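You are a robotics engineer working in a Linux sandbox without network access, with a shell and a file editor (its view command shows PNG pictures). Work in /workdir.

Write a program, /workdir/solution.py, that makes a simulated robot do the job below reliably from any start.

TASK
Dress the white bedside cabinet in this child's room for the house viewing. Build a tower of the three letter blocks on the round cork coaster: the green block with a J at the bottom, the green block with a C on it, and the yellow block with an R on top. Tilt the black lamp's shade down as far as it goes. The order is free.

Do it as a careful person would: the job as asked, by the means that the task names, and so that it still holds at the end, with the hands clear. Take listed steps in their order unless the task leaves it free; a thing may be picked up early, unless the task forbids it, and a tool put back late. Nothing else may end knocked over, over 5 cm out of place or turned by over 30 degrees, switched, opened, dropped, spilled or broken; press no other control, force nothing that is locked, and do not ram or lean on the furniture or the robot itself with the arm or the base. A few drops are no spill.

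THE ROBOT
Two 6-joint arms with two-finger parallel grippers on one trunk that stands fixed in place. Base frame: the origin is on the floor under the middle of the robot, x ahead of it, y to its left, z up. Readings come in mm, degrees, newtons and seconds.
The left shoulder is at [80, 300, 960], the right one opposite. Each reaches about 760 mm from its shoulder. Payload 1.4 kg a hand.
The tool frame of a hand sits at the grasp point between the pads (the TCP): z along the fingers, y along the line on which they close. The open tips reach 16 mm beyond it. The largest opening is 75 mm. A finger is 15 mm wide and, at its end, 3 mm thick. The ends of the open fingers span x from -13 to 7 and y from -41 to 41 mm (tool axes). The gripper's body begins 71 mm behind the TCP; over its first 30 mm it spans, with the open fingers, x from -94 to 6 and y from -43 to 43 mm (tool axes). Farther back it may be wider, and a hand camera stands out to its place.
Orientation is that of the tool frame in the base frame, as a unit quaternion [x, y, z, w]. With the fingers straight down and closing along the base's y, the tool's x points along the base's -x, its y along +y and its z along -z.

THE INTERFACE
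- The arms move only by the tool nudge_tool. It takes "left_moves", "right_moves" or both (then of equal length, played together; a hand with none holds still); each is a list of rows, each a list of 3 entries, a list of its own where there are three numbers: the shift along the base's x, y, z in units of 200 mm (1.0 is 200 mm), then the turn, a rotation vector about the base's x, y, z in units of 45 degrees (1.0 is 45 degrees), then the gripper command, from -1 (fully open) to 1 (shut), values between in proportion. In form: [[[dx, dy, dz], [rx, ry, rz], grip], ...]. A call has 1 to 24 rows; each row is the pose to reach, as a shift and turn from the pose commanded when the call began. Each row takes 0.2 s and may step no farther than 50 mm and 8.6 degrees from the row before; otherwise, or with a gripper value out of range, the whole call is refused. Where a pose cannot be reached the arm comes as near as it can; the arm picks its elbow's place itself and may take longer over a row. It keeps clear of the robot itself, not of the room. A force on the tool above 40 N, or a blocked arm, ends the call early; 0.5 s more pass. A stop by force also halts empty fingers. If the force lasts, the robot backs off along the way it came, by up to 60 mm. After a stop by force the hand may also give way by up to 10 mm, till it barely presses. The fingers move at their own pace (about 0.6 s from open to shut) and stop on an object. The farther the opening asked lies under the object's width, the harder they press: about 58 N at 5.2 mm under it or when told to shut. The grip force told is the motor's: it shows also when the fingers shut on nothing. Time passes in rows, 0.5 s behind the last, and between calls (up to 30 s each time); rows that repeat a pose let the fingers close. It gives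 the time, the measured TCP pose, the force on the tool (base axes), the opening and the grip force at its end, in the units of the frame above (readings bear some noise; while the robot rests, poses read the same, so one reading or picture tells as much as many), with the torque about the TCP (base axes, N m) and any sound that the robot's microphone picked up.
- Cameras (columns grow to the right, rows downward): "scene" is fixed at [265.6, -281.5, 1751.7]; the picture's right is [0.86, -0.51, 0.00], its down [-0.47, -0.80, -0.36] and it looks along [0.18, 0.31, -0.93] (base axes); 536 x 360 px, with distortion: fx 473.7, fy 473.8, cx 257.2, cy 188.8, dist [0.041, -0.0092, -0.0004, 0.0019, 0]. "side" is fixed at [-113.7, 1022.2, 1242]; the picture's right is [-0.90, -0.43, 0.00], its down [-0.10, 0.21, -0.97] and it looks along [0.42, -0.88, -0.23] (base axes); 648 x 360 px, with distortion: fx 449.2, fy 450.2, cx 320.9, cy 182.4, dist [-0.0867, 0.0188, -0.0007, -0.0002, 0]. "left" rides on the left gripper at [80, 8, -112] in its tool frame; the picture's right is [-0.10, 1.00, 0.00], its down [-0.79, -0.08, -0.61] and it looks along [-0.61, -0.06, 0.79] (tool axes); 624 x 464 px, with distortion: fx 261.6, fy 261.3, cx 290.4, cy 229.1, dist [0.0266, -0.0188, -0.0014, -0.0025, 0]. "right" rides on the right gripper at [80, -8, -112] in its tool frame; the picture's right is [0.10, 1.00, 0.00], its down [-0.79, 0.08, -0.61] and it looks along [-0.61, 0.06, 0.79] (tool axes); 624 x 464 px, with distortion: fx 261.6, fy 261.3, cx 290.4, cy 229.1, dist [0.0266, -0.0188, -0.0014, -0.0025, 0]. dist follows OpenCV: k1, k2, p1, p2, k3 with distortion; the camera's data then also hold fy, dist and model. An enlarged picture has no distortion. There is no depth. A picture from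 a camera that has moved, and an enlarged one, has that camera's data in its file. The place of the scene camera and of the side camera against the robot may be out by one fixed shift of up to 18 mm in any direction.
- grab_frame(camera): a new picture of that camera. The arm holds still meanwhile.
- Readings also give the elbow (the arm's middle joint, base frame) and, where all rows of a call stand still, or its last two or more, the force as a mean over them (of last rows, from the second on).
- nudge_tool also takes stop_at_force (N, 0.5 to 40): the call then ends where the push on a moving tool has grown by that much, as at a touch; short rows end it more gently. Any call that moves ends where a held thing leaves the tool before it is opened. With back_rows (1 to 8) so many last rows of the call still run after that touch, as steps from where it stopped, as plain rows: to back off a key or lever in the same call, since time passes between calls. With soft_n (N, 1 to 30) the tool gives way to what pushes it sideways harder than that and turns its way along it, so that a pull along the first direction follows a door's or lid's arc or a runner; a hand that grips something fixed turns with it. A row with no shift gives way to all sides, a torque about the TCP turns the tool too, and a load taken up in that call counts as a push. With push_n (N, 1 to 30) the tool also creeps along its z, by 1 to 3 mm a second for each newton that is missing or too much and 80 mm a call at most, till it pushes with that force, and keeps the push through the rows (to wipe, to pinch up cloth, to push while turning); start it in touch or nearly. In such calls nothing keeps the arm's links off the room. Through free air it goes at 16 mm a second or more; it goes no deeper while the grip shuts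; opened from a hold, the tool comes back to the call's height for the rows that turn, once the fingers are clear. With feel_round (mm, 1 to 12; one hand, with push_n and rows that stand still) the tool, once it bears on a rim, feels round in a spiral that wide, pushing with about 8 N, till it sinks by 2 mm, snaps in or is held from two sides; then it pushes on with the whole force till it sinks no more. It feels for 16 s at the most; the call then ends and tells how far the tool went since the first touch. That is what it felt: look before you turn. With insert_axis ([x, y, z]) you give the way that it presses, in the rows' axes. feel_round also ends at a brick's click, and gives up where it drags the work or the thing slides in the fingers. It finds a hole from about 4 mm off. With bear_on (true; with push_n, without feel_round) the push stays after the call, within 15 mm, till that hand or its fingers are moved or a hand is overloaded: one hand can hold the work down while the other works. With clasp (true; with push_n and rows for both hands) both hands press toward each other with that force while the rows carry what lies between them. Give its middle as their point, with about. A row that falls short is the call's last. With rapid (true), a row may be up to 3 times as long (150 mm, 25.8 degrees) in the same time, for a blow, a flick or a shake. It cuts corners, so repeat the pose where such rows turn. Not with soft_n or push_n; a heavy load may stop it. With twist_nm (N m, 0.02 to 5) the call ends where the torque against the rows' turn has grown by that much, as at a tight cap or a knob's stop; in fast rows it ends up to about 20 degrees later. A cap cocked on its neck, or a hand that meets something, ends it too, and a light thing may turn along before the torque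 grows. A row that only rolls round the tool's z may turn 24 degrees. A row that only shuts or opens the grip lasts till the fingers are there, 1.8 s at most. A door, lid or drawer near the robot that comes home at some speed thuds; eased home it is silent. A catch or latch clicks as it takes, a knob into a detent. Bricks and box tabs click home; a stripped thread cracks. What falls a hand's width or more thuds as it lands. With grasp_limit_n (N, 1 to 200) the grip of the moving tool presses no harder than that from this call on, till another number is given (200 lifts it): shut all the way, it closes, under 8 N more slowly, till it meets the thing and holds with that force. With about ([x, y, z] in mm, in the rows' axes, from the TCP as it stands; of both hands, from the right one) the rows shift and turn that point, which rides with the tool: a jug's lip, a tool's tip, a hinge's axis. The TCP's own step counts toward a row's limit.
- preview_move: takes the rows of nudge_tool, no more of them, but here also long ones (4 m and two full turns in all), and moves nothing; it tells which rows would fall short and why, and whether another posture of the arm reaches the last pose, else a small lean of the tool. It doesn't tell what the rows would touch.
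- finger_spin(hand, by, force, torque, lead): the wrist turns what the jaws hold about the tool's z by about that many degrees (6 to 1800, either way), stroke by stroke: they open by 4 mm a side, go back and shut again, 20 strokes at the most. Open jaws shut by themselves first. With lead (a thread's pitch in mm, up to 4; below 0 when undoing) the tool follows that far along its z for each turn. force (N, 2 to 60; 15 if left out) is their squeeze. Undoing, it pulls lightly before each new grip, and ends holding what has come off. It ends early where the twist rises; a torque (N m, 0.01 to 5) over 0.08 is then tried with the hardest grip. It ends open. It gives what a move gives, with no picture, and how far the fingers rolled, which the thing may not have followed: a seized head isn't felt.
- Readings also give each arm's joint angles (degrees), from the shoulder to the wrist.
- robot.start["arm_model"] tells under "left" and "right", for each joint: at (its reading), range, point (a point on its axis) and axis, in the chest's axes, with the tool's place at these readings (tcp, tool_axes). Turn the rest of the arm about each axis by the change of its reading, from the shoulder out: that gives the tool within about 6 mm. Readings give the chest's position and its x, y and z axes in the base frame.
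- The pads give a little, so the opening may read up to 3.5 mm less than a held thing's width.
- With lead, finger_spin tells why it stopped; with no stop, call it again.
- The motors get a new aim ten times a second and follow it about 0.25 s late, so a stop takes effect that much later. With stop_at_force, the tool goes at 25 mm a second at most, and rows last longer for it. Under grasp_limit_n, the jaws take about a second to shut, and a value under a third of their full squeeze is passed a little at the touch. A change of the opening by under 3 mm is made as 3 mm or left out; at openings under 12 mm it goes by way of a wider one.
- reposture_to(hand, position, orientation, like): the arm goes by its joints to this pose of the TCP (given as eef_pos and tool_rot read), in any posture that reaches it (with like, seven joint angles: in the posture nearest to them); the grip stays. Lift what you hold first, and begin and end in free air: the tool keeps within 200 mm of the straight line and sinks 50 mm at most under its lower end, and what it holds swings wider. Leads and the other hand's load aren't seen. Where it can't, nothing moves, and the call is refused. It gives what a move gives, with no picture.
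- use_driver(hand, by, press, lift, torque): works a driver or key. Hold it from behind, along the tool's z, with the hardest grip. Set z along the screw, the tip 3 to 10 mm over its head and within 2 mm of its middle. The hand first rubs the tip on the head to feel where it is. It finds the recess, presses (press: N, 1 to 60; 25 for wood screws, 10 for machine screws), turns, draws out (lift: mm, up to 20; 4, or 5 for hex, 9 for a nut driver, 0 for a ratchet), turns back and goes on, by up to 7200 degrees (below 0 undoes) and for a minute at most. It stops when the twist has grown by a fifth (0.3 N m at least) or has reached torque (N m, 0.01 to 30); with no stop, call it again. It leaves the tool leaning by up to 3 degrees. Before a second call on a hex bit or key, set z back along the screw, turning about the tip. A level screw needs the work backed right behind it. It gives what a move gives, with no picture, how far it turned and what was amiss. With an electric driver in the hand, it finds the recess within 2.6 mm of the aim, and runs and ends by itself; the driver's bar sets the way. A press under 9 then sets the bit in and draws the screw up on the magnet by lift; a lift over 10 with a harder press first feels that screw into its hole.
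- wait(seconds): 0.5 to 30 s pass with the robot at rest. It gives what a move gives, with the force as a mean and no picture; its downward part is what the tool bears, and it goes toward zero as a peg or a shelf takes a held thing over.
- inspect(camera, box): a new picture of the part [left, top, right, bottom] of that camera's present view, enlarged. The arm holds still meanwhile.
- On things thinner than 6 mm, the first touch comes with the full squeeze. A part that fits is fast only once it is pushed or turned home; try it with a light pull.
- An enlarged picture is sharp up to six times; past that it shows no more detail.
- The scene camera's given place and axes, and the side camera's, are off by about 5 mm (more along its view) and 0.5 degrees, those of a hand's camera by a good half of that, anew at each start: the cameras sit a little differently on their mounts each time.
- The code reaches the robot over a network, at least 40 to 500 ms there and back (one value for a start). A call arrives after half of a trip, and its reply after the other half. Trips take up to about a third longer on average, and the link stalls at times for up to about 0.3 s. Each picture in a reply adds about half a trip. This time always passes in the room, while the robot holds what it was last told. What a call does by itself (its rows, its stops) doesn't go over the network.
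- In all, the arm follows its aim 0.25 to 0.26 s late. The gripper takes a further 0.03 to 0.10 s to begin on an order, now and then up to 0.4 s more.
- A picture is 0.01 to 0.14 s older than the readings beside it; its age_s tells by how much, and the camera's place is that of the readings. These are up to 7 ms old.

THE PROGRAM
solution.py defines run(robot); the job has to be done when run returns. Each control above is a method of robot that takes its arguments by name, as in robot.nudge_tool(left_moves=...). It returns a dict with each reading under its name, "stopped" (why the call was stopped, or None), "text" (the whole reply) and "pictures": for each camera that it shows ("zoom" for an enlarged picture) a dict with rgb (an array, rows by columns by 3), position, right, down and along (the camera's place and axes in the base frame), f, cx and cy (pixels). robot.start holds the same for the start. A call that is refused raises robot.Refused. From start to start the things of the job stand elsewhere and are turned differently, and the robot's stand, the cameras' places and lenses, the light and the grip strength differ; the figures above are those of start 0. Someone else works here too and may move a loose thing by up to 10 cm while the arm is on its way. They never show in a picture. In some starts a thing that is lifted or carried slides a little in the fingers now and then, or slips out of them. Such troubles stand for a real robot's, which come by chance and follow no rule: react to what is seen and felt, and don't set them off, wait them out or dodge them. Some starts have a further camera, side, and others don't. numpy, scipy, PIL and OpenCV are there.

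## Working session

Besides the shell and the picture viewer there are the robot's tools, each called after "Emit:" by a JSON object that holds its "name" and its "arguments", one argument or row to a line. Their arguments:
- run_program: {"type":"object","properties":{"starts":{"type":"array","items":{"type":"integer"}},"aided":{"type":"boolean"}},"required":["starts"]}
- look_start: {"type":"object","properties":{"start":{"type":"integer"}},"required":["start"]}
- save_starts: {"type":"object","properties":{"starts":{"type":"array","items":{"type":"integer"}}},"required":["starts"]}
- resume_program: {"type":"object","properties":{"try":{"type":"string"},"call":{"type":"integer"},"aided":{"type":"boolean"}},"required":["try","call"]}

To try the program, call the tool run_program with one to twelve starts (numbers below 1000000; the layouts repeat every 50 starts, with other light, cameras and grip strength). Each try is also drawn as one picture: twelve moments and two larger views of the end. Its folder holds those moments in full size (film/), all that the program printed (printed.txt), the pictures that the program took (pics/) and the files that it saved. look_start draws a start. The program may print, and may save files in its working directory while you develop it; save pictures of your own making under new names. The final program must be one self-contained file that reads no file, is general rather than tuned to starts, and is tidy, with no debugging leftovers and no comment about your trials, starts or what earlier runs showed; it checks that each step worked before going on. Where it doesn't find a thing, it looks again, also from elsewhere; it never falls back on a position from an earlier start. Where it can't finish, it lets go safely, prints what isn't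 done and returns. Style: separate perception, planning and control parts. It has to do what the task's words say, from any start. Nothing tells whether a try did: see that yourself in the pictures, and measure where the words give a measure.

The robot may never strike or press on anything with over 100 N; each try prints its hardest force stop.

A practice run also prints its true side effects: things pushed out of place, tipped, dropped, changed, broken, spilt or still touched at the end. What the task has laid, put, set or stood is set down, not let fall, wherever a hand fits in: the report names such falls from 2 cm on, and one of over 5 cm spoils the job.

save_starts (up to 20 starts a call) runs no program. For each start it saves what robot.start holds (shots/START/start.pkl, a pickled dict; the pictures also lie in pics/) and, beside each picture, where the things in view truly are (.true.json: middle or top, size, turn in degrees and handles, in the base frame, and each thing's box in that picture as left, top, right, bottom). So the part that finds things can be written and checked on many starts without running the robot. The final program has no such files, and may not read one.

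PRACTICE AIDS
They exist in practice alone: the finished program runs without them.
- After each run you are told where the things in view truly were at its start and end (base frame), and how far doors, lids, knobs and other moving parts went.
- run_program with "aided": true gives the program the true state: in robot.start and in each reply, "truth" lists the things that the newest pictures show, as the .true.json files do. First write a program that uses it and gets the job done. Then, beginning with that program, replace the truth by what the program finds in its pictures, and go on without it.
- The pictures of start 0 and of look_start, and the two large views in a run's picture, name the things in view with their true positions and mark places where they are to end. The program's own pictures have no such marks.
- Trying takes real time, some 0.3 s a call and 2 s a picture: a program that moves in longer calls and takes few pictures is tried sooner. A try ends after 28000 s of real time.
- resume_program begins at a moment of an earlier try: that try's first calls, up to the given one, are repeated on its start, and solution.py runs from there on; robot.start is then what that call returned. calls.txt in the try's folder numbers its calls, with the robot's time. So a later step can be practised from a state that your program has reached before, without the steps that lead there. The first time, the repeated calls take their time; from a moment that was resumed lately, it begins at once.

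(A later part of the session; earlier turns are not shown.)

```bash
cd /workdir/dev; cat p2c_eyes.py p3_plan.py p3b_choose.py
```

```text
# ---- Looking: pictures taken and turned into the places of things.

def any_yaw(centre):
    return [Cube.upright(centre, yaw) for yaw in np.arange(0.0, 90.0, 6.0)]


def at_rest(world, cube, view):
    """A sighted block put at the height at which it must rest, and upright unless it leans."""
    rise = world.resting_height(cube.centre) - cube.centre[2]
    sight = unit(cube.centre - view.position)
    centre = cube.centre + rise * (UP + sight[2] * sight * (1, 1, 0))
    return Cube.upright(centre, cube.yaw) if cube.lean < 6 else Cube(centre + 2 * UP, cube.axes)


class Eyes:
    """Looks with the fixed cameras and with the camera of the working hand."""

    def __init__(self, robot, hand):
        self.robot, self.hand = robot, hand
        self.lenses = {name: View(picture) for name, picture in robot.start["pictures"].items()}
        self.top_measured = False

    def lens(self, camera):
        """A camera as it stands now, to tell what it would show."""
        lens = self.lenses[camera]
        return self.hand.put_camera(lens) if camera == self.hand.side else lens

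    def _view(self, camera, picture):
        view = View(picture)
        return self.hand.take_in_picture(view) if camera == self.hand.side else view

    def sway(self, camera):
        """By how many degrees a camera may be turned from how it is thought to stand."""
        return 5.0 if camera == self.hand.side else 1.0

    def look(self, camera):
        return self._view(camera, self.robot.grab_frame(camera=camera)["pictures"][camera])

    def zoom(self, camera, points, margin):
        """An enlarged picture of points with a margin (mm) round them."""
        lens, points = self.lens(camera), np.atleast_2d(points)
        pixels = lens.project(points)
        half = np.ptp(pixels, axis=0) / 2 + margin * lens.scale(points.mean(0))
        half = np.clip(half, lens.size / 12, lens.size / 2)
        middle = np.clip((pixels.max(0) + pixels.min(0)) / 2, half, lens.size - half)
        box = np.rint(np.append(middle - half, middle + half)).astype(int).tolist()
        return self._view(camera, self.robot.inspect(camera=camera, box=box)["pictures"]["zoom"])

    def search(self, camera, world, before):
        """Adds to a world what this camera shows of the things that are missing in it.
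        They are sought first where they were in the world before, then all over."""
        view, heights = self.look(camera), []
        if world.coaster is None:
            spots = [] if before.coaster is None else [before.coaster]
            for spot in spots + coaster_spots(view, world.top + COASTER_HEIGHT):
                zoom = self.zoom(camera, spot, COASTER_RADIUS + 30)
                world.coaster = find_coaster(zoom, spot, before.blocks.values())
                if world.coaster is not None:
                    heights.append(world.coaster[2] - COASTER_HEIGHT)
                    break
        found = self.search_blocks(camera, view, world, before)
        heights += [cube.centre[2] - BLOCK / 2 for cube in found.values()]
        if heights and not self.top_measured:
            world.top, self.top_measured = float(np.median(heights)), True
        if world.coaster is not None:
            world.coaster = view.at_height(view.project(world.coaster), world.top + COASTER_HEIGHT)
        world.blocks.update({letter: at_rest(world, cube, view) for letter, cube in found.items()})
        if world.lamp is None:
            lamp, share = max((fit_lamp(view, lamp) for lamp in search_lamp(view, world.top)),
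                              key=lambda fit: fit[1])
            world.lamp = self.lamp(camera, lamp) if share > 0.4 else None

    def search_blocks(self, camera, view, world, before):
        """The missing blocks that a camera shows, by their letters."""
        blocks, unread = dict(world.blocks), []
        for letter in TOWER[::-1]:
            cube = before.blocks.get(letter)
            if letter in blocks or cube is None or not view.shows(cube.centre):
                continue
            if camera == self.hand.side or not replace(before, blocks={**blocks, letter: cube}).covered(letter):
                zoom = self.zoom(camera, cube.centre, 45)
                seen = find_cube(zoom, COLOUR[letter], [cube], 14, self.sway(camera), blocks.values())
                if seen is not None and (letter == "R" or read_letter(zoom, seen) in (letter, None)):
                    blocks[letter] = seen
        beneath = [cube.centre - k * BLOCK * UP for cube in blocks.values() for k in (1, 2)]
        for spot in [p for p in beneath if p[2] > world.top] + block_spots(view, world.top + 25):
            known, sight = list(blocks.values()) + unread, unit(spot - view.position)
            if len(known) >= len(TOWER):
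                break
            if any(np.linalg.norm(np.cross(cube.centre - spot, sight)) < 24 for cube in known):
                continue
            zoom = self.zoom(camera, spot, 45)
            for colour in ("green", "yellow"):
                guesses = [cube for level in range(3) for cube in any_yaw(
                    view.at_height(view.project(spot), world.top + (level + 0.6) * BLOCK))]
                cube = find_cube(zoom, colour, guesses, 28, self.sway(camera), known)
                if cube is not None and all(c.distance(cube.centre) > 8 for c in known):
                    letter = read_letter(zoom, cube) if colour == "green" else "R"
                    if letter is None:
                        unread.append(cube)
                    else:
                        blocks.setdefault(letter, cube)
                    break
        left = [letter for letter in "JC" if letter not in blocks]
        if len(left) == len(unread) == 1:
            blocks[left[0]] = unread[0]
        return {letter: cube for letter, cube in blocks.items() if letter not in world.blocks}

    def lamp(self, camera, guess, shade_only=False):
        """The lamp near a guess, or None."""
        outline = lamp_outline(guess, self.lens(camera).position)[0](guess)
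        lamp, share = fit_lamp(self.zoom(camera, outline, 25), guess, shade_only)
        return lamp if share > 0.5 else None

    def block(self, camera, world, letter, radius):
        """A known block as a camera shows it now, within a radius of its place; or None."""
        known = world.blocks[letter]
        zoom = self.zoom(camera, known.corners(), radius)
        guesses = [known.turned(UP * yaw) for yaw in (0.0, -5.0, 5.0)]
        others = world.without(letter).blocks.values()
        seen = find_cube(zoom, COLOUR[letter], guesses, radius, self.sway(camera), others)
        if seen is None or (letter != "R" and read_letter(zoom, seen) not in (letter, None)):
            return None
        return seen.squared_to(known.axes)

    def load(self, world, letter, held, below=None):
        """In one picture of the hand's camera: the held block in the tool's axes, and the thing
        below it (a letter or "coaster") as a cube. Each is None if it is not seen."""
        points = held.placed_at(*self.hand.place).corners()
        if below is not None:
            points = np.vstack([points, world.extent(below)])
        zoom = self.zoom(self.hand.side, points, 14)
        cube, pinch = held.placed_at(*self.hand.place), self.hand.place[1][:, 1]
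        guesses = [cube] + [cube.turned(axis * angle) for axis in (pinch, -pinch, UP, -UP)
                            for angle in (10.0, 20.0, 30.0, 42.0)]
        seen = find_cube(zoom, COLOUR[letter], guesses, 14, 5.0, [])
        if seen is None:
            return None, None
        support = None if below is None else self.support(zoom, world, below, [seen])
        return seen.squared_to(cube.axes).relative_to(*self.hand.place), support

    def thing(self, world, name):
        """The coaster or a block as the hand's camera shows it at its place, as a cube; or None."""
        return self.support(self.zoom(self.hand.side, world.extent(name), 20), world, name, [])

    @staticmethod
    def support(view, world, name, above):
        """The coaster or a block of the tower under other blocks, as a cube; or None."""
        others = above + list(world.without(name).blocks.values())
        if name == "coaster":
            centre = find_coaster(view, world.coaster, others)
            return None if centre is None else Cube.upright(centre, 0.0)
        seen = find_cube(view, COLOUR[name], [world.blocks[name]], 14, 5.0, others)
        return None if seen is None else seen.squared_to(world.blocks[name].axes)

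    def measure_tower(self, world, height):
        """Measures in one picture how each of the lowest blocks stands on what is under it.
        Tells whether they were all seen."""
        if height == 0:
            return True
        names = ("coaster",) + TOWER[:height]
        zoom = self.zoom(self.hand.side, np.vstack([world.extent(name) for name in names]), 14)
        seen = [self.support(zoom, world, name, []) for name in names]
        if any(cube is None for cube in seen):
            return False
        for letter, lower, upper in zip(TOWER, seen, seen[1:]):
            offset = (upper.centre - lower.centre) * (1, 1, 0)
            world.blocks[letter] = at_rest(world, Cube(world.seat(letter) + offset, upper.axes), zoom)
        return True


# ======================================================================================
# Planning
# ======================================================================================
# A pose of the hand is [x, y, z, azimuth, tilt]. The fingers always close along a level
# line; they point straight down at tilt 0 and level along the azimuth at tilt 90.

FULL_OPENING = 75.0
LAMP_MARGIN, BLOCK_MARGIN, TOP_MARGIN = 16.0, 6.0, 3.0
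TRAVEL_MARGIN = 12.0  # kept on top of the others while the hand travels
WALL_ROOM = 25.0  # the hand goes no farther than this behind the things


def tool_axes(pose):
    """The tool's axes, as columns, at one pose or at many."""
    ahead, tilt = heading(pose[..., 3]), np.radians(pose[..., 4])[..., None]
    x = -np.cos(tilt) * ahead - np.sin(tilt) * UP
    z = np.sin(tilt) * ahead - np.cos(tilt) * UP
    return np.stack([x, np.cross(z, x), z], -1)


def shifted(pose, shift):
    return pose + np.append(shift, (0.0, 0.0))


def hand_balls(opening):
    """The gripper and its camera as balls: rows of x, y, z (tool axes) and radius."""
    balls = [(87, 9, -121, 14), (58, 9, -125, 8), (34, 9, -125, 8), (10, 9, -125, 8),
             (-78, 0, -104, 17)]
    balls += [(-44, 0, z, 31) for z in (-110, -135, -160, -180)]
    balls += [(x, y, -81, 15) for x in (-80, -55, -30, -6) for y in (-31, 0, 31)]
    for z, back, thick, count in ((14, -8, 4, 2), (2, -17, 6, 3), (-12, -31, 9, 3),
                                  (-26, -48, 14, 4), (-42, -76, 20, 4), (-60, -92, 24, 5)):
        for x in np.linspace(back + thick / 2, 7 - thick / 2, count):
            balls += [(x, side * (opening + thick) / 2, z, thick / 2) for side in (-1, 1)]
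    return np.array(balls, float)


class Arm:
    """Closed-form kinematics of one arm, measured off the robot's own arm model.

    The joints are truly some degrees from where they are read, and the fixed camera that
    places the things is shifted. Sightings by the hand's camera calibrate both."""

    JOINTS = [0, 1, 3, 4, 5, 6]

    def __init__(self, start, side):
        model, chest = start["arm_model"][side], np.array(start["chest position"])
        point = np.array(model["point"])[self.JOINTS] + chest
        axis = np.array(model["axis"])[self.JOINTS]
        tcp, axes = np.array(model["tcp"]) + chest, np.array(model["tool_axes"]).T
        wrist = point[4] + axis[4] * ((point[5] - point[4]) @ axis[4])
        self.pillar = np.append(point[0, :2], point[1, 2])
        self.shoulder_out = level_distance(point[1], point[0])
        self.upper, self.fore, self.link = np.linalg.norm(
            [point[2] - point[1], point[3] - point[2], wrist - point[3]], axis=1)
        self.wrist_in_tool = (wrist - tcp) @ axes
        angles, _, parts = self.solve(tcp, axes)
        own_axes = np.array([UP] + [parts["normal"]] * 3 + [parts["motor"], axes[:, 2]])
        sign = np.sign(np.sum(axis * own_axes, axis=1))[:, None]
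        room = np.array(model["range"])[self.JOINTS] - np.array(model["at"])[self.JOINTS, None]
        self.limits = np.sort(angles[:, None] + sign * room, axis=1)
        self.offsets, self.shift, self.sightings = np.zeros(6), np.zeros(3), []

    def solve(self, tcp, axes):
        """Joint angles, the reach to spare (mm) and the places of the arm's parts."""
        x, z = axes[..., 0], axes[..., 2]
        wrist = tcp + axes @ self.wrist_in_tool
        pan = azimuth_of(wrist - self.pillar)
        out, normal = heading(pan), heading(pan + 90)
        sideways = np.sum(z * normal, -1)
        link = unit(z - sideways[..., None] * normal)
        motor = np.cross(link, normal)
        knuckle = wrist - self.link * link
        shoulder = self.pillar + self.shoulder_out * out
        span = np.linalg.norm(knuckle - shoulder, axis=-1)

        def pitch(v):
            return np.degrees(np.arctan2(np.sum(v * out, -1), v[..., 2]))

        cosine = (self.upper ** 2 + span ** 2 - self.fore ** 2) / (2 * self.upper * span)
        upper = pitch(knuckle - shoulder) - np.degrees(np.arccos(np.clip(cosine, -1, 1)))
        lean = np.radians(upper)[..., None]
        elbow = shoulder + self.upper * (np.sin(lean) * out + np.cos(lean) * UP)
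        fore = pitch(knuckle - elbow)
        roll = np.arctan2(np.sum(np.cross(x, motor) * z, -1), -np.sum(x * motor, -1))
        angles = np.stack([pan, upper, wrap(fore - upper), wrap(pitch(link) - fore),
                           np.degrees(np.arcsin(np.clip(sideways, -1, 1))), np.degrees(roll)], -1)
        parts = dict(normal=normal, motor=motor, link=link, wrist=wrist, knuckle=knuckle,
                     elbow=elbow)
        return angles, self.upper + self.fore - span, parts

    def forward(self, angles):
        """The TCP and the tool's axes at joint angles, for one set of them or for many."""
        out, normal = heading(angles[..., 0]), heading(angles[..., 0] + 90)
        pitch = np.radians(np.cumsum(angles[..., 1:4], -1))[..., None]
        links = np.sin(pitch) * out[..., None, :] + np.cos(pitch) * UP
        wrist = self.pillar + self.shoulder_out * out + [self.upper, self.fore, self.link] @ links
        yaw, roll = np.radians(angles[..., 4:5]), np.radians(angles[..., 5:6])
        z = np.cos(yaw) * links[..., 2, :] + np.sin(yaw) * normal
        motor = np.cross(links[..., 2, :], normal)
        x = -np.cos(roll) * motor - np.sin(roll) * np.cross(z, motor)
        axes = np.stack([x, np.cross(z, x), z], -1)
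        return wrist - axes @ self.wrist_in_tool, axes

    def true_place(self, tcp, axes):
        """Where the tool is when it reads so."""
        tcp, axes = self.forward(self.solve(tcp, axes)[0] + self.offsets)
        return tcp + self.shift, axes

    def read_place(self, tcp, axes):
< truncated lines 282-288 >
....squared_to(known.axes).relative_to(*self.true_place(*reading))
        self.sightings.append((self.solve(*reading)[0], local, known, np.array(weights, float)))
        self.fit_sightings()

    def forget_sighting(self):
        self.sightings.pop()
        self.fit_sightings()

    def fit_sightings(self):
        """Fits the joints' offsets and the shift; the newest sighting counts the most by far."""
        def residual(x):
            rows = [x[:6] / 3.0, x[6:] / 14.0]
            for index, (angles, local, known, weights) in enumerate(self.sightings[-12:][::-1]):
                tcp, axes = self.forward(angles + x[:6])
                miss = np.append(tcp + x[6:] + axes @ local.centre - known.centre,
                                 turn_vector(axes @ local.axes @ known.axes.T))
                rows.append(weights * miss / np.repeat((3.5, 1.0) if index else (0.2, 0.35), 3))
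            return np.concatenate(rows)

        x = least_squares(residual, np.append(self.offsets, self.shift)).x
        self.offsets, self.shift = x[:6], x[6:]

    def posture(self, poses, opening):
        """For many poses: the room left in reach and joints, and arm and hand as balls."""
        tcp, axes = poses[:, :3], tool_axes(poses)
        angles, spare, p = self.solve(tcp - self.shift, axes)
        read = angles - self.offsets
        to_limit = np.minimum(read - self.limits[:, 0], self.limits[:, 1] - read).min(-1)
        room = np.minimum(spare - 2.0, np.minimum(1.5 * (read[:, 2] - 13.0), 2.0 * (to_limit - 5.0)))
        forearm = p["elbow"] - p["knuckle"]
        forearm = forearm + 50 * np.cross(p["normal"], unit(forearm))
        links = [p["wrist"] + 55 * p["motor"], p["wrist"] + 74 * p["motor"],
                 p["wrist"] + 70 * p["motor"] - 16 * p["link"], p["wrist"] - 45 * p["link"]]
        links += [p["knuckle"] + share * forearm for share in (0, 0.2, 0.4, 0.6, 0.8)]
        hand = hand_balls(opening)
        centres = np.concatenate([tcp[:, None] + np.einsum("nij,kj->nki", axes, hand[:, :3]),
                                  np.stack(links, 1) + self.shift], 1)
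        return room, centres, np.append(hand[:, 3], np.full(len(links), 38.0))


def clearance(world, points, radii, with_shade=True):
    """The least gap beyond the margins between balls (the last axis) and the known things.
    The gap over the top counts double: its height is well known, and the fingers work near it."""
    height, gaps = points[..., 2] - world.top, []
    if world.coaster is not None:
        from_coaster = np.linalg.norm((points - world.coaster)[..., :2], axis=-1)
        height = height - COASTER_HEIGHT * (from_coaster < COASTER_RADIUS + 8)
    if world.outline is not None:
        gaps.append(world.outline[:, 0].max() + WALL_ROOM - points[..., 0])
    if world.lamp is not None:
        gaps.append(world.lamp.stand_distance(points) - LAMP_MARGIN)
        if with_shade:
            gaps.append(world.lamp.shade_distance(points) - LAMP_MARGIN)
    gaps += [cube.distance(points) - BLOCK_MARGIN for cube in world.blocks.values()]
    gaps.append(2 * (height - TOP_MARGIN) - radii)
    return (np.min(gaps, axis=0) - radii).min(-1)


def slack(arm, world, poses, opening, held=None, with_shade=True):
    """How far each pose is from being out of reach or too near to something; below 0 it is."""
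    poses = np.atleast_2d(poses)
    room, centres, radii = arm.posture(poses, opening)
    room = np.minimum(room, clearance(world, centres, radii, with_shade))
    if held is not None:
        corners = poses[:, None, :3] + np.einsum("nij,kj->nki", tool_axes(poses), held.corners())
        edges = (corners[:, :, None] + corners[:, None]).reshape(len(poses), -1, 3) / 2
        room = np.minimum(room, clearance(world, edges, 2.0))
    return room


def pose_distance(a, b):
    return np.linalg.norm((a - b) * (1, 1, 1, 2, 2), axis=-1)


def plan_path(arm, world, start, goal, opening, held=None):
    """Poses to go through in straight lines, the goal last; None where there is no way.
    A held block stays over the cabinet's top."""
    ends = np.array([start, goal])
    at_ends = np.minimum(slack(arm, world, ends, opening, held), 0) - 1.0

    def free(poses):
        ramp = at_ends + 0.2 * pose_distance(poses[:, None], ends)
        return slack(arm, world, poses, opening, held) >= ramp.min(1).clip(max=TRAVEL_MARGIN)

    random = np.random.default_rng(0)
    for count, width in ((0, 0), (120, 1.0), (300, 2.2)):
        vias = start + random.random((count, 1)) * (goal - start) + shifted(np.zeros(5), 30 * UP)
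        vias = vias + width * random.normal(size=(count, 5)) * (40, 40, 30, 20, 10)
        vias = vias[vias[:, 2] > ends[:, 2].min()]
        if held is not None:
            vias = vias[world.depth_on_top(vias) > 0]
        vias = np.vstack([shifted(ends, rise * UP) for rise in (20, 40, 60, 90, 120)] + [vias])
        nodes = np.vstack([ends, vias[free(vias)]])
        cost = pose_distance(nodes[:, None], nodes) + 25
        checked = np.zeros(cost.shape, bool)
        for _ in range(400):
            length, following = dijkstra(cost, indices=1, return_predecessors=True)
            if not np.isfinite(length[0]):
                break
            route = [0]
            while route[-1] != 1:
                route.append(following[route[-1]])
            for a, b in zip(route, route[1:]):
                line = np.linspace(nodes[a], nodes[b], int(cost[a, b] / 7))
                if not (checked[a, b] or free(line).all()):
                    cost[a, b] = cost[b, a] = 0
                    break
                checked[a, b] = True
            else:
                return nodes[route[1:]]
    return None


# ---- Moving blocks: a block is taken and left at one tilt of the hand, so it stays upright.

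GRIP_RISE = 8.0  # the grasp point lies this far above a block's middle
WORK_OPENING = 60.0
LIFT, BACK_OFF = 25.0, 55.0  # how far a block is lifted, and how far back the empty hand waits
TILTS = np.arange(0.0, 56.0, 5.0)
AZIMUTHS = np.arange(-180.0, 180.0, 5.0)
HOPELESS = -200.0


@dataclass
class Transfer:
    """How to take a block, and where to leave it; the place is None for its seat in the tower."""
    letter: str
    grasp: np.ndarray
    opening: float
    yaw: float
    place: np.ndarray = None


def backed(poses, distance):
    """Poses drawn back along the fingers."""
    moved = np.array(poses)
    moved[..., :3] -= distance * tool_axes(poses)[..., 2]
    return moved


def ease(arm, world, poses, opening):
    """A score for each pose as one at which to take or leave a block."""
    room = np.min([slack(arm, world, p, opening)
                   for p in (poses, shifted(poses, LIFT * UP), backed(poses, BACK_OFF))], axis=0)
    askew = np.abs(poses[:, 3] - azimuth_of(poses[:, :3] - arm.pillar))
    score = room.clip(max=10) + 5 * room.clip(max=0) - 0.04 * np.abs(poses[:, 4] - 25) - 0.02 * askew
    return np.where(room > -5, score, HOPELESS)


def pose_grid(centre, azimuths):
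    """The poses for a block at a place: a row for each tilt, a column for each azimuth."""
    azimuth, tilt = np.meshgrid(wrap(azimuths + 30) - 30, TILTS)
    return np.stack(np.broadcast_arrays(*(centre + GRIP_RISE * UP), azimuth, tilt), -1)


def grasp_options(arm, world, letter):
    """For each tilt the best grasp: its score, its pose and the opening to come with.
    Where the hand cannot stand square to a block, the closing fingers turn the block."""
    cube, best = world.blocks[letter], [(HOPELESS, None, 0.0)] * len(TILTS)
    for skew in () if world.covered(letter) else (0.0, 8.0, 16.0, 24.0, 34.0, 45.0):
        opening = WORK_OPENING + skew / 3
        poses = pose_grid(cube.centre, cube.yaw + np.add.outer((-skew, skew), AZIMUTHS[::18]).ravel())
        scores = ease(arm, world.without(letter), poses.reshape(-1, 5), opening) - 0.9 * skew
        for row, score in enumerate(scores.reshape(poses.shape[:2])):
            if score.max() > best[row][0]:
                best[row] = (score.max(), poses[row, score.argmax()], opening)
    return best


def around_place(world, letter, place):
    """The world without a block and the blocks under a place; None if the place is taken."""
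    under = [k for k, c in world.blocks.items()
             if level_distance(c.centre, place) < BLOCK / 2 and c.centre[2] < place[2] - BLOCK / 2]
    around = world.without(letter, *under)
    return None if any(c.distance(place) < 0.8 * BLOCK for c in around.blocks.values()) else around


def transfer_options(arm, world, letter, place, yaw, grasps):
    """For each of the azimuths, counted from a yaw: the score of leaving the block at the
    place, and the grasp for that."""
    around = around_place(world, letter, place)
    if around is None:
        return np.full(len(AZIMUTHS), HOPELESS), [grasps[0]] * len(AZIMUTHS)
    poses = pose_grid(place, yaw + AZIMUTHS)
    scores = ease(arm, around, poses.reshape(-1, 5), WORK_OPENING).reshape(poses.shape[:2])
    scores = scores + np.array([score for score, _, _ in grasps])[:, None]
    return scores.max(0).clip(min=HOPELESS), [grasps[row] for row in scores.argmax(0)]


def misalignment_cost(angle):
    return 0.2 * np.abs(wrap(angle, 90.0))


def plan_tower(arm, world):
    """The next transfer to the tower (None if it cannot be made) and a score for all that remain.
    The lowest block is turned so that the others can be set square on it."""
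    built = world.built()
    yaw = world.blocks[TOWER[built - 1]].yaw if built else 0.0
    costs = misalignment_cost(AZIMUTHS - (np.zeros(1) if built else AZIMUTHS[:18])[:, None])
    options = []
    for letter in TOWER[built:]:
        seat, grasps = world.seat(letter), grasp_options(arm, world, letter)
        options.append(transfer_options(arm, world, letter, seat, yaw, grasps))
        world = world.with_block(letter, Cube.upright(seat, yaw))
    totals = sum((scores - costs).max(1) for scores, _ in options)
    scores, grasps = options[0]
    best = (scores - costs[totals.argmax()]).argmax()
    if scores[best] < HOPELESS / 2:
        return None, totals.max()
    return Transfer(TOWER[built], *grasps[best][1:], yaw + AZIMUTHS[best]), totals.max()


def free_places(world, letter, near):
    """Places on the bare top with room for a block, the nearest first."""
    places = map_points(world.top + BLOCK / 2)[::8, ::8].reshape(-1, 3)
    places = places[world.depth_on_top(places) > BLOCK / 2 + 8]
    gaps = [np.linalg.norm(places - world.coaster, axis=1) - COASTER_RADIUS + 10,
            world.lamp.stand_distance(places) - 20]
    gaps += [cube.distance(places) - 12 for cube in world.without(letter).blocks.values()]
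    places = places[np.min(gaps, axis=0) > 40]
    return places[np.argsort(np.linalg.norm(places - near, axis=1))]


def next_transfer(arm, world):
    """The next block to the tower, or else the setting aside that helps most; None if none does."""
    transfer, best = plan_tower(arm, world)
    if transfer is not None:
        return transfer
    best = -np.inf
    for letter in TOWER[world.built():]:
        grasps = grasp_options(arm, world, letter)
        places = free_places(world, letter, world.blocks[letter].centre)
        for place in places[::len(places) // 10 + 1]:
            scores, chosen = transfer_options(arm, world, letter, place, 0.0, grasps)
            if scores.max() > HOPELESS / 2:
                yaw = AZIMUTHS[scores.argmax()]
                _, prospect = plan_tower(arm, world.with_block(letter, Cube.upright(place, yaw)))
                if scores.max() + prospect > best:
                    best = scores.max() + prospect
                    transfer = Transfer(letter, *chosen[scores.argmax()][1:], yaw, place)
    return transfer


def release_pose(held, place, azimuth, lean):
    """The pose that puts a held block at a place, leaning by so much about the fingers' pinch."""
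    up = held.axes[:, 2]
    pose = np.append(place, (azimuth, np.degrees(np.arctan2(-up[0], -up[2])) + lean))
    axes = tool_axes(pose)
    sunk = place[2] - BLOCK / 2 - Cube(place, axes @ held.axes).corners()[:, 2].min()
    return shifted(pose, sunk * UP - axes @ held.centre)


def choose_release(arm, world, letter, held, place, yaw, most_lean):
    """The azimuth and the lean at which to leave a held block, as it lies in the fingers now."""
    around = around_place(world, letter, place)
    ahead = held.placed_at(np.zeros(3), tool_axes(release_pose(held, place, 0.0, 0.0))).yaw
    aims = np.array([(wrap(yaw - ahead + azimuth + 30) - 30, lean) for azimuth in AZIMUTHS
                     for lean in np.arange(-most_lean, most_lean + 1, 4.0)])
    if around is None:
        return None
    scores = ease(arm, around, np.array([release_pose(held, place, *aim) for aim in aims]), WORK_OPENING)
    scores -= misalignment_cost(aims[:, 0] + ahead - yaw) + 2.0 * np.abs(aims[:, 1])
    return aims[scores.argmax()] if scores.max() > HOPELESS / 2 else None


# ---- Tilting the shade: the shut fingers press on its back and follow it round the hinge.

STAND_OFF = 30.0  # how far from the shade the fingers wait


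def pressing_pose(lamp, aim):
    """The pose at which the shut fingers, aimed by azimuth and tilt, touch the shade's back.
    The lower the shade, the nearer to its mouth they touch, so that their drag helps."""
    along = np.interp(lamp.elevation, (-60.0, 5.0), (97.0, 82.0))
    axes, fingers = tool_axes(np.append(np.zeros(3), aim)), hand_balls(0.0)[-42:]
    tcp = lamp.on_shade((along, 0.0, np.interp(along, *Lamp.PROFILE.T) + 20)) - axes @ (5, 0, 14)
    for _ in range(4):
        gap = (lamp.shade_distance(tcp + fingers[:, :3] @ axes.T) - fingers[:, 3]).min()
        tcp = tcp - gap * lamp.shade_axes()[2]
    return np.append(tcp, aim)


def waiting_pose(lamp, aim):
    return shifted(pressing_pose(lamp, aim), STAND_OFF * lamp.shade_axes()[2])


def pressing_arc(lamp, aim, first, last):
    """The pressing poses from one elevation, which is left out, down to another."""
    elevations = np.linspace(first, last, int((first - last) / 2) + 2)[1:]
    return np.array([pressing_pose(replace(lamp, elevation=e), aim) for e in elevations])


def pressing_aim(arm, world):
    """The hand's azimuth and tilt that suit the whole way down, or None."""
    lamp, best, found = world.lamp, -np.inf, None
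    stages = [replace(lamp, elevation=e) for e in np.linspace(lamp.elevation, Lamp.LOWEST - 4, 6)]
    for askew in np.arange(-60.0, 61.0, 10.0):
        for tilt in (60.0, 68.0, 76.0, 84.0):
            aim = (wrap(lamp.azimuth + 180 + askew), tilt)
            poses = np.array([pressing_pose(stage, aim) for stage in stages])
            room = min(slack(arm, world, poses, 0.0, with_shade=False).min(),
                       slack(arm, world, waiting_pose(lamp, aim), 0.0)[0])
            score = min(room, 20.0) - 0.3 * abs(askew) - 0.3 * abs(tilt - 68)
            if room >= 0 and score > best:
                best, found = score, aim
    return found
```

```bash
cd /workdir/dev; cat p4_control.py
```

```text
# ======================================================================================
# Control
# ======================================================================================

class Trouble(Exception):
    """A step did not go as planned; the things have to be looked over again."""


class Hand:
    """Moves one hand to true poses, through its calibrated arm."""

    ROW_SHIFT, ROW_TURN, MOST_ROWS = 200.0, 45.0, 22

    def __init__(self, robot, side):
        self.robot, self.side, self.arm = robot, side, Arm(robot.start, side)
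        self.take_in(robot.start)
        self.asked_opening = FULL_OPENING
        camera, (tcp, axes) = View(robot.start["pictures"][side]), self.reading
        self.mount = (camera.position - tcp) @ axes, axes.T @ camera.axes

    def take_in(self, reply):
        self.reading = (np.array(reply[f"{self.side}_eef_pos"], float),
                        Rotation.from_quat(reply[f"{self.side}_tool_rot"]).as_matrix())
        self.opening = float(reply[f"{self.side}_opening"])
        self.force = np.array(reply[f"{self.side}_contact_force"], float)

    @property
    def place(self):
        return self.arm.true_place(*self.reading)

    @property
    def pose(self):
        tcp, axes = self.place
        pan = azimuth_of(tcp - self.arm.pillar)
        azimuth = pan + wrap(azimuth_of(axes[:, 1]) - 90 - pan)
        return np.append(tcp, (azimuth, np.degrees(np.arctan2(-axes[2, 0], -axes[2, 2]))))

    def put_camera(self, view):
        """Moves a view of this hand's camera to where the camera truly is."""
        tcp, axes = self.place
        view.position, view.axes = tcp + axes @ self.mount[0], axes @ self.mount[1]
        return view

    def take_in_picture(self, view):
        """Takes the hand's reading from a fresh picture of its camera."""
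        axes = view.axes @ self.mount[1].T
        self.reading = view.position - axes @ self.mount[0], axes
        return self.put_camera(view)

    def send(self, shifts, turns, **options):
        grip = float(1 - 2 * self.asked_opening / FULL_OPENING)
        rows = [[(shift / self.ROW_SHIFT).tolist(), (vector / self.ROW_TURN).tolist(), grip]
                for shift, vector in zip(shifts, turns)]
        reply = self.robot.nudge_tool(**{f"{self.side}_moves": rows}, **options)
        self.take_in(reply)
        return reply["stopped"]

    def follow(self, poses, skews=None, **options):
        """Goes through poses, a row each. Tells why it was stopped, if it was."""
        aims = tool_axes(poses) if skews is None else turn(skews) @ tool_axes(poses)
        tcps, axes = self.arm.read_place(poses[:, :3], aims)
        return self.send(tcps - self.reading[0], turn_vector(axes @ self.reading[1].T), **options)

    def move(self, goal, step=25.0, **options):
        """Goes straight to a pose, easing in and out. Tells why it was stopped, if it was."""
        for _ in range(8):
            start = self.pose
            skew = turn_vector(self.place[1] @ tool_axes(start).T)
            turning = np.abs(goal - start)[3:].sum() + np.linalg.norm(skew)
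            rows = 1.4 * max(np.linalg.norm((goal - start)[:3]) / step, turning / 6.5) + 1
            part = min(1.0, (self.MOST_ROWS - 1) / rows)
            time = np.linspace(0, 1, int(np.ceil(rows * part)) + 1)[1:]
            share = part * np.append(time - 0.3 * np.sin(2 * np.pi * time) / (2 * np.pi), 1.0)[:, None]
            stopped = self.follow(start + share * (goal - start), (1 - share) * skew, **options)
            if stopped or part == 1.0:
                return stopped
        return "the arm does not get there"

    def settle(self, goal, within, step=25.0, **options):
        """Goes to a pose, and makes up for what the joints' friction has held back."""
        for _ in range(4):
            stopped = self.move(goal, step, **options)
            if stopped or pose_distance(self.pose, goal) <= within:
                break
        return stopped

    def set_opening(self, opening):
        self.asked_opening = opening
        return self.send(np.zeros((3, 3)), np.zeros((3, 3)))
```

```bash
cd /workdir/dev; cat p5_job.py; cat hooks.py
```

```text
# ======================================================================================
# The job
# ======================================================================================

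LOOKOUTS = np.array([(350, 320, 930, -35, 42), (400, 330, 950, -60, 45), (350, 220, 900, -10, 45),
                     (330, 120, 880, -25, 50)], float)
MOST_STEPS = 24
SHADE_DOUBT = 7.0  # how far off a measured elevation of the shade may be


@dataclass
class Load:
    """The block in the fingers: its pose in the tool's axes, and where it was taken."""
    letter: str
    held: Cube
    origin: Cube


class Job:
    """Builds the tower, tilts the shade, and looks everything over when a step fails."""

    def __init__(self, robot):
        self.hand, self.idle_hand = Hand(robot, "left"), Hand(robot, "right")
        self.arm, self.eyes = self.hand.arm, Eyes(robot, self.hand)
        self.world, self.load = World(), None
        self.shade_pressed = False  # whether the shade has been felt at its stop
        self.gate = 14.0  # a thing seen farther than this from its place has been moved

    def run(self):
        """Gives what is left undone."""
        self.idle_hand.move(shifted(self.idle_hand.pose, (-70, -100, 40)))
        surveyed = False
        for _ in range(MOST_STEPS):
            try:
                self.clear_hand()
                if not surveyed:
                    self.survey()
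                    if not self.undone():
                        return []
                if self.world.built() < len(TOWER):
                    self.move_block()
                elif not self.shade_down():
                    self.tilt_shade()
                surveyed = bool(self.undone())
            except Trouble as trouble:
                print(f"Looking again: {trouble}.")
                surveyed = False
        return self.give_up()

    def shade_down(self):
        return self.shade_pressed and self.world.lamp.elevation < Lamp.LOWEST + 2 * SHADE_DOUBT

    def undone(self):
        tasks = [f"block {letter} is not in the tower" for letter in TOWER[self.world.built():]]
        return tasks + ([] if self.shade_down() else ["the shade is not all the way down"])

    def give_up(self):
        try:
            self.clear_hand()
            self.travel(LOOKOUTS[0])
        except Trouble as trouble:
            print(f"The hand stays where it is: {trouble}.")
        return self.undone() or ["the last check did not pass"]

    # ---- Moving

    def go(self, goal, within, **options):
        stopped = self.hand.settle(goal, within, **options)
        if stopped:
            raise Trouble(f"the arm was stopped ({stopped})")

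    def travel(self, goal):
        held = self.load and self.load.held
        path = plan_path(self.arm, self.world, self.hand.pose, goal, self.hand.opening, held)
        if path is None:
            raise Trouble("there is no clear way for the hand")
        for pose in path:
            self.go(pose, 5.0)

    # ---- Looking the things over

    def survey(self):
        """Finds all things anew, from as many lookouts as it takes, and calibrates the arm."""
        found, registered = World(self.world.top, outline=self.world.outline), False
        for lookout in LOOKOUTS if self.world.lamp else LOOKOUTS[:2]:
            self.travel(lookout)
            if found.missing():
                self.eyes.search("scene", found, self.world)
            self.world.lamp = found.lamp or self.world.lamp
            if self.register(found):
                registered = True
                if found.missing():
                    self.eyes.search("left", found, self.world)
                if not found.missing() and self.eyes.measure_tower(found, found.built(doubt=12.0)):
                    break
        if found.missing() and "side" in self.eyes.lenses:
            self.eyes.search("side", found, self.world)
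        if found.missing() or not registered:
            raise Trouble("not found: " + ", ".join(found.missing() or ["a block to go by"]))
        if found.outline is None:
            found.note_outline()
        self.world = found

    def register(self, world):
        """Calibrates the arm on a block, and makes sure of that on a second thing.
        Tells whether both were found."""
        lens = self.eyes.lens("left")
        names = list(world.blocks) + ["coaster"] * (world.coaster is not None)
        names = [name for name in names if lens.shows(world.as_cube(name).centre)]
        names.sort(key=lambda name: -lens.scale(world.as_cube(name).centre))
        for radius in (18, 75) if self.arm.sightings else (75,):
            for letter in (name for name in names if name != "coaster"):
                seen = self.eyes.block("left", world, letter, radius)
                if seen is None or seen.angle_to(world.blocks[letter]) > 15:
                    continue
                self.calibrate(world, letter, seen)
                if any(self.in_place(world, name, self.eyes.thing(world, name))
                       for name in names if name != letter):
                    return True
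                self.arm.forget_sighting()
        return False

    def calibrate(self, world, name, seen):
        known = world.as_cube(name)
        weight = float(name != "coaster" and known.lean < 1)
        self.arm.calibrate(self.hand.reading, seen, known, [1, 1, 1, weight, weight, weight])

    def in_place(self, world, name, seen):
        known = world.as_cube(name)
        return (seen is not None and np.linalg.norm(seen.centre - known.centre) < self.gate
                and seen.angle_to(known) < self.gate / 2)

    def take_sighting(self, name, seen):
        """Calibrates the arm on a thing that is where it was; else it has been moved."""
        if not self.in_place(self.world, name, seen):
            self.gate += 2.0 * (seen is not None)
            raise Trouble(f"{name} is not where it was")
        self.calibrate(self.world, name, seen)

    # ---- Blocks

    def move_block(self):
        transfer = next_transfer(self.arm, self.world)
        if transfer is None:
            raise Trouble("the next block cannot be reached")
        self.pick(transfer)
        if transfer.place is None:
            self.stack(transfer.yaw)
        else:
            self.set_aside(transfer.place, transfer.yaw)

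    def pick(self, transfer):
        """Comes down on a block in stages, looking at it each time, and lifts it."""
        letter, known = transfer.letter, self.world.blocks[transfer.letter]
        self.hand.set_opening(transfer.opening)
        self.travel(backed(transfer.grasp, BACK_OFF))
        for _ in range(8):
            self.take_sighting(letter, self.eyes.block("left", self.world, letter, 22))
            miss = (transfer.grasp - self.hand.pose)[:3] @ tool_axes(transfer.grasp)
            aside, ahead = np.hypot(miss[0], miss[1]), miss[2]
            if aside < 3.0 and abs(ahead) < 3.0:
                break
            distance = ahead if aside > 6 and ahead > 20 else 28.0 if ahead > 38 else 0.0
            self.hand.settle(backed(transfer.grasp, distance), 2.0, step=12.0, stop_at_force=22)
        else:
            raise Trouble(f"the fingers do not get round {letter}")
        self.hand.set_opening(0.0)
        squared = known.turned(UP * wrap(self.hand.pose[3] - known.yaw, 90.0))
        self.load = Load(letter, squared.relative_to(*self.hand.place), known)
        self.world = self.world.without(letter)
        self.check_grip()
        self.go(shifted(self.hand.pose, LIFT * UP), 5.0, step=12.0)
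        self.look_at_load()

    def check_grip(self):
        if not BLOCK - 6 < self.hand.opening < 1.5 * BLOCK:
            raise Trouble(f"{self.load.letter} is not in the fingers")

    def look_at_load(self, below=None):
        """Measures how the block lies in the fingers, and the thing under it."""
        self.check_grip()
        held, support = self.eyes.load(self.world, self.load.letter, self.load.held, below)
        if held is None:
            raise Trouble(f"{self.load.letter} is not seen in the fingers")
        self.load.held = held
        if below is not None:
            self.take_sighting(below, support)

    def carry_over(self, place, yaw, most_lean):
        """Brings the held block over a place. Gives the azimuth and the lean to leave it at."""
        aim = choose_release(self.arm, self.world, self.load.letter, self.load.held, place, yaw, most_lean)
        if aim is None:
            raise Trouble(f"{self.load.letter} cannot be set down as it is held")
        self.travel(shifted(release_pose(self.load.held, place, *aim), LIFT * UP))
        return aim

    def stack(self, yaw):
        """Lowers the held block onto its seat in stages, looking at both each time."""
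        letter = self.load.letter
        seat, below = self.world.seat(letter), (("coaster",) + TOWER)[TOWER.index(letter)]
        aim, planned, last_gap = None, self.load.held, np.inf
        for look in range(14):
            if aim is None or self.load.held.angle_to(planned) > 4:
                aim, planned = self.carry_over(seat, yaw, 4.0), self.load.held
            else:
                goal = release_pose(self.load.held, seat, *aim)
                aside, gap = level_distance(goal, self.hand.pose), (self.hand.pose - goal)[2]
                lined_up = aside < 1.6 + 0.2 * look
                if lined_up and (gap < 0.8 or last_gap - 0.3 < gap < 3.0):
                    break
                last_gap = gap
                if gap < 13 and lined_up:
                    stopped = self.hand.move(shifted(goal, -1.5 * UP), step=4.0)
                else:
                    stopped = self.hand.settle(shifted(goal, 7.0 * UP), 1.2, step=8.0)
                if stopped:
                    raise Trouble(f"the arm was stopped ({stopped})")
            self.look_at_load(below)
        else:
            raise Trouble(f"{letter} does not come to rest on its seat")
        self.let_go(seat)
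        if not self.eyes.measure_tower(self.world, TOWER.index(letter) + 1):
            raise Trouble(f"{letter} is not seen in the tower")

    def set_aside(self, place, yaw):
        """Sets the held block down on the bare top."""
        aim = self.carry_over(place, yaw, 24.0)
        self.go(shifted(release_pose(self.load.held, place, *aim), -3.0 * UP), 4.0, step=6.0)
        self.let_go(place)

    def let_go(self, place):
        """Opens the fingers and draws them back from the block."""
        yaw = self.load.held.placed_at(*self.hand.place).yaw
        self.world, self.load = self.world.with_block(self.load.letter, Cube.upright(place, yaw)), None
        self.hand.set_opening(WORK_OPENING)
        self.go(backed(self.hand.pose, BACK_OFF), 6.0, step=10.0)

    def clear_hand(self):
        """After a failed step: puts back what the fingers hold, or leaves a dropped block be."""
        if self.load is None:
            return
        self.hand.set_opening(0.0)
        if self.hand.opening < BLOCK - 6:
            self.load = None
            self.go(backed(shifted(self.hand.pose, 10 * UP), 30), 6.0)
            self.hand.set_opening(WORK_OPENING)
            return
        origin = self.load.origin
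        for place in [origin.centre, *free_places(self.world, self.load.letter, origin.centre)]:
            if choose_release(self.arm, self.world, self.load.letter, self.load.held, place, 0.0, 24.0) is not None:
                return self.set_aside(place, origin.yaw)
        raise Trouble("there is no place for the held block")

    # ---- The shade

    def look_at_shade(self, elevation):
        """Measures the shade's elevation, which is thought to be about this."""
        lamp = self.eyes.lamp("scene", replace(self.world.lamp, elevation=elevation), shade_only=True)
        if lamp is None:
            raise Trouble("the shade is not seen")
        self.world.lamp = lamp
        return lamp.elevation

    def tilt_shade(self):
        """Presses the shade down to its stop with the shut fingers, and sees that it stays there."""
        aim = pressing_aim(self.arm, self.world)
        if aim is None:
            raise Trouble("the shade cannot be reached")
        self.hand.set_opening(0.0)
        self.travel(waiting_pose(self.world.lamp, aim))
        lamp = self.eyes.lamp("scene", self.world.lamp)
        if lamp is None or level_distance(lamp.hinge, self.world.lamp.hinge) > 10:
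            raise Trouble("the lamp is not where it was")
        self.world.lamp = lamp
        try:
            lowest = self.press_shade(lamp, aim)
        finally:
            self.hand.settle(shifted(self.hand.pose, STAND_OFF * self.world.lamp.shade_axes()[2]), 6.0)
        if self.look_at_shade(lowest) > min(lowest + 3, Lamp.LOWEST + SHADE_DOUBT):
            raise Trouble("the shade is not at its stop")
        self.shade_pressed = True

    def press_shade(self, lamp, aim):
        """Follows the shade down, the last part in small steps, until it stands still and holds
        the hand back. Gives its elevation then."""
        first = min(lamp.elevation, -20.0)
        self.press(pressing_arc(lamp, aim, lamp.elevation + 12, first))
        seen, resisted, missed = self.look_at_shade(first), 0.0, 0.0
        while resisted < 7 and seen > Lamp.LOWEST - SHADE_DOUBT:
            last, start = seen, self.hand.pose
            step = np.clip(last - Lamp.LOWEST - SHADE_DOUBT, 2.5, 20.0)
            way = pressing_arc(lamp, aim, last, last - step) - pressing_pose(replace(lamp, elevation=last), aim)
            self.press(start + way)
            followed = (self.hand.pose - start) @ way[-1] / (way[-1] @ way[-1])
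            seen = self.look_at_shade(max(last - step * followed, Lamp.LOWEST))
            if seen < last - 0.8:
                resisted = missed = 0.0
            elif followed < 0.5:
                resisted += step
            else:
                missed += step
            if missed > 18:
                raise Trouble("the fingers have lost the shade")
        return seen

    def press(self, poses):
        for part in np.array_split(poses, len(poses) // Hand.MOST_ROWS + 1):
            stopped = self.hand.follow(part)
            if stopped:
                raise Trouble(f"the arm was stopped ({stopped})")


def run(robot):
    undone = Job(robot).run()
    print("Not done: " + "; ".join(undone) + "." if undone else "The tower stands and the shade is down.")


# ---------------- dev hooks ----------------
import sys as _sys, pickle as _pickle, time as _time, traceback as _tb
np.set_printoptions(precision=1, suppress=True, linewidth=200)
_MOVES = []
_S = dict(n=0, pic=0, t=0.0, truth=None)
class _Robot:
    def __init__(self, r): self._r = r; self.start = r.start; self.Refused = r.Refused
    def __getattr__(self, name):
        f = getattr(self._r, name)
        def call(**k):
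            rep = f(**k); _S['n'] += 1; _S['t'] = rep.get('t', _S['t'])
            if name == 'nudge_tool' and 'left_moves' in k: _MOVES.append((k, {a: b for a, b in rep.items() if a.startswith('left') or a == 'stopped'}))
            if rep.get('truth'): _S['truth'] = rep['truth']
            if name in ('inspect', 'grab_frame'):
                _S['pic'] += 1; p = list(rep['pictures'].values())[0]
            if rep.get('stopped'): print('   !! stopped', name, rep['stopped'], '|', rep['text'][:300].replace('\n', ' '))
            return rep
        return call
def _fmt(x):
    if isinstance(x, Cube): return f'Cube({x.centre} yaw {x.yaw:.1f} lean {x.lean:.1f})'
    if isinstance(x, Lamp): return f'Lamp({x.foot} az {x.azimuth:.1f} el {x.elevation:.1f})'
    if isinstance(x, (tuple, list)): return '(' + ', '.join(_fmt(y) for y in x) + ')'
    if isinstance(x, dict): return '{' + ', '.join(f'{k}: {_fmt(y)}' for k, y in x.items()) + '}'
    if isinstance(x, float): return f'{x:.2f}'
    return str(x)
def _P(*a): print(f"[{_S['n']:3d} {_S['t']:5.0f}s]", *[_fmt(x) for x in a], flush=True)
def _after(owner, name, f):
    g = globals(); old = g[name] if owner is None else getattr(owner, name)
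    def new(*a, **k):
        r = old(*a, **k); f(r, *a, **k); return r
    if owner is None: g[name] = new
    else: setattr(owner, name, new)
def _before(owner, name, f):
    old = getattr(owner, name)
    def new(*a, **k):
        f(*a, **k); return old(*a, **k)
    setattr(owner, name, new)
_FITS = []
def _keep(kind, view, args, r):
    v = object.__new__(View); v.__dict__.update(view.__dict__); d = dict(v.__dict__); d['rgb'] = None
    _FITS.append((kind, _S['n'], d, args, r))
_PICS = {}
def _plain(x):
    if isinstance(x, Cube): return ('Cube', x.centre, x.axes)
    if isinstance(x, Lamp): return ('Lamp', x.foot, x.azimuth, x.elevation)
    if isinstance(x, (str, float, int, np.ndarray, type(None))): return x
    return [_plain(y) for y in x]
def _rec(kind):
    def f(r, view, *a):
        _PICS.setdefault(_S['n'], view.rgb.astype(np.uint8)); _keep(kind, view, _plain(a), _plain(r))
    return f
for _k in ('find_cube', 'find_coaster', 'fit_lamp'): _after(None, _k, _rec(_k))
_Q = []
_after(None, 'refine_cube', lambda r, *a: _Q.append(r))
def _cube(r, v, col, *a):
    _P('     cube', col, r, 'q', sorted([round(float(q), 2) for c, q in _Q])[::-1]); _Q.clear()
_after(None, 'find_cube', _cube)
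_after(None, 'fit_coaster', lambda r, *a: _P('     coaster', r[0], 'q', float(r[1])))
_after(None, 'read_letter', lambda r, *a: _P('     letter', r))
_after(Eyes, 'lamp', lambda r, e, *a, **k: _P('     lamp', r, 'F', e.hand.force, [(t['now']) for t in _S['truth'] or [] if t['name'] == 'lamp shade']))
_after(Eyes, 'search', lambda r, e, cam, w, b: _P('  search', cam, 'top', w.top, 'co', w.coaster, w.blocks, w.lamp))
_after(Eyes, 'measure_tower', lambda r, e, w, h: _P('  tower', r, [w.blocks[k].centre - w.seat(k) for k in TOWER[:h]], [w.blocks[k].yaw for k in TOWER[:h]]))
_after(Eyes, 'load', lambda r, e, w, l, held, below=None: _P('   held', r[0] and (r[0].centre, turn_vector(r[0].axes @ held.axes.T)), 'open', e.hand.opening,
       'rel', r[1] and r[0].placed_at(*e.hand.place).centre - r[1].centre, 'F', e.hand.force))
def _miss(tag):
    def f(j, w, name, seen):
        known = w.as_cube(name)
        _P(tag, name, seen and (seen.centre - known.centre, turn_vector(seen.squared_to(known.axes).axes @ known.axes.T)))
    return f
_before(Job, 'calibrate', _miss('    calib')); _before(Job, 'in_place', _miss('   miss'))
_after(Job, 'calibrate', lambda r, j, *a: _P('    cal=', j.arm.offsets, j.arm.shift, 'pose', j.hand.pose))
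_after(Hand, 'move', lambda r, h, goal, *a, **k: _P('    move', goal, 'err', h.pose - goal, 'F', h.force))
_after(Hand, 'set_opening', lambda r, h, o: _P('    open', o, h.opening))
_after(None, 'next_transfer', lambda r, *a: _P('TRANSFER', r))
for _k in ('survey', 'stack', 'set_aside', 'tilt_shade', 'let_go'): _before(Job, _k, lambda *a, _k=_k: _P(_k.upper()))
_run = run
def run(robot):
    out = _sys.stdout; _sys.stdout = open('out.txt', 'w'); t0 = _time.process_time()
    try: _run(_Robot(robot))
    except Exception: print(_tb.format_exc())
    _P('END pics', _S['pic'], 'cpu', _time.process_time() - t0)
    _sys.stdout.close(); _sys.stdout = out
    _pickle.dump((_MOVES, {a: b for a, b in robot.start.items() if a != 'pictures'}), open('moves.pkl', 'wb'))
    _pickle.dump((_FITS, _PICS), open('fits.pkl', 'wb'))
    print(''.join(l for l in open('out.txt') if not l.startswith(('[', '   !!')))[-700:])
```

```bash
cd /workdir/dev; sed -n 95,125p p3_plan.py; cat t2.py; cat common.py; ls /workdir/runs; df -h /workdir | tail -1
```

```text
        pitch = np.radians(np.cumsum(angles[..., 1:4], -1))[..., None]
        links = np.sin(pitch) * out[..., None, :] + np.cos(pitch) * UP
        wrist = self.pillar + self.shoulder_out * out + [self.upper, self.fore, self.link] @ links
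        yaw, roll = np.radians(angles[..., 4:5]), np.radians(angles[..., 5:6])
        z = np.cos(yaw) * links[..., 2, :] + np.sin(yaw) * normal
        motor = np.cross(links[..., 2, :], normal)
        x = -np.cos(roll) * motor - np.sin(roll) * np.cross(z, motor)
        axes = np.stack([x, np.cross(z, x), z], -1)
        return wrist - axes @ self.wrist_in_tool, axes

    def true_place(self, tcp, axes):
        """Where the tool is when it reads so."""
        tcp, axes = self.forward(self.solve(tcp, axes)[0] + self.offsets)
        return tcp + self.shift, axes

    def read_place(self, tcp, axes):
        """What the tool reads when it is there."""
        return self.forward(self.solve(tcp - self.shift, axes)[0] - self.offsets)

    def calibrate(self, reading, seen, known, weights):
        """Takes in that, at a reading, a cube seen at one place truly has another.
        The weights tell how well its x, y, z and its turn about each are known."""
        local = seen.squared_to(known.axes).relative_to(*self.true_place(*reading))
        self.sightings.append((self.solve(*reading)[0], local, known, np.array(weights, float)))
        self.fit_sightings()

    def forget_sighting(self):
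        self.sightings.pop()
        self.fit_sightings()

    def fit_sightings(self):
from common import *
import time,sys
for f in 'p1_head p2a_view p2b_find p3_plan p3b_choose'.split(): exec(open(f'/workdir/dev/{f}.py').read())
np.set_printoptions(precision=0,suppress=True)
def truth_world(T):
    g=lambda nm:[t for t in T if t['name']==nm and 'centre' in t]
    l=g('desk lamp')[0]; c=g('coaster')[0]
    w=World(720.,np.array(c['centre'][:2]+[726.]),Lamp(np.array(l['centre'][:2]+[720.]),l['yaw']+180,5.2),{k:Cube.upright(b['centre'],b['yaw']) for k,b in zip('JCR',g('letter block'))})
    w.note_outline(); return w
LOOK=np.array([360.,300,930,-35,42])
if __name__=='__main__':
  for n in (map(int,sys.argv[1:]) if len(sys.argv)>1 else range(50)):
    s,T=load(n); arm=Arm(s,'left'); w=truth_world(T); out=f'{n:2d} '; t0=time.time(); pose=LOOK
    for step in range(6):
        if w.built()==3: break
        t=next_transfer(arm,w)
        if t is None: out+='STUCK'; break
        c=w.blocks[t.letter]; skew=wrap(t.grasp[3]-c.yaw,90)
        p1=plan_path(arm,w,pose,backed(t.grasp,BACK_OFF),t.opening)
        held=Cube.upright(c.centre,t.grasp[3]).relative_to(t.grasp[:3],tool_axes(t.grasp))
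        place=w.seat(t.letter) if t.place is None else t.place
        w2=w.without(t.letter); e1=ease(arm,w2,t.grasp[None],t.opening)[0]
        aim=choose_release(arm,w2,t.letter,held,place,t.yaw,8.)
        r=release_pose(held,place,*aim); e2=ease(arm,around_place(w2,t.letter,place),r[None],60)[0]
        p2=plan_path(arm,w2,shifted(t.grasp,LIFT*UP),shifted(r,LIFT*UP),34,held)
        w=w.with_block(t.letter,Cube.upright(place,aim[0])); pose=backed(r,BACK_OFF)
        L=lambda p:'X' if p is None else len(p)
        out+=f"{t.letter}{'*' if t.place is not None else ' '} t{t.grasp[4]:2.0f} sk{skew:3.0f} a{t.grasp[3]:4.0f}>{aim[0]:4.0f} l{aim[1]:.0f} e{e1:3.0f}/{e2:3.0f} p{L(p1)}{L(p2)} | "
    aim=pressing_aim(arm,w)
    p=plan_path(arm,w,pose,waiting_pose(w.lamp,aim),0) if aim else None
    print(out,np.array(aim),L(p),round(time.time()-t0,1))
import pickle, json, glob, numpy as np, cv2, os
def load(n):
    s=pickle.load(open(f'/workdir/shots/{n}/start.pkl','rb'))
    things=[]
    for f in sorted(glob.glob(f'/workdir/shots/{n}/pics/*.true.json')):
        for t in json.load(open(f))['things']:
            if 'centre' not in t: continue
            if not any(u['name']==t['name'] and u['centre']==t['centre'] for u in things): things.append(t)
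    return s,things
def save(name,rgb): cv2.imwrite('/workdir/view/'+name,cv2.cvtColor(np.ascontiguousarray(rgb),cv2.COLOR_RGB2BGR))
def grid(ims,cols):
    h=max(i.shape[0] for i in ims); w=max(i.shape[1] for i in ims)
    rows=(len(ims)+cols-1)//cols
    G=np.zeros((rows*h,cols*w,3),np.uint8)
    for k,i in enumerate(ims):
        G[k//cols*h:k//cols*h+i.shape[0],k%cols*w:k%cols*w+i.shape[1]]=i
    return G
009_start0
010_start1
010_start15
010_start23
010_start4
011_start1
011_start12
011_start23
011_start36
011_start4
011_start40
/dev/vda        252G  2.7G   79G   4% /
```

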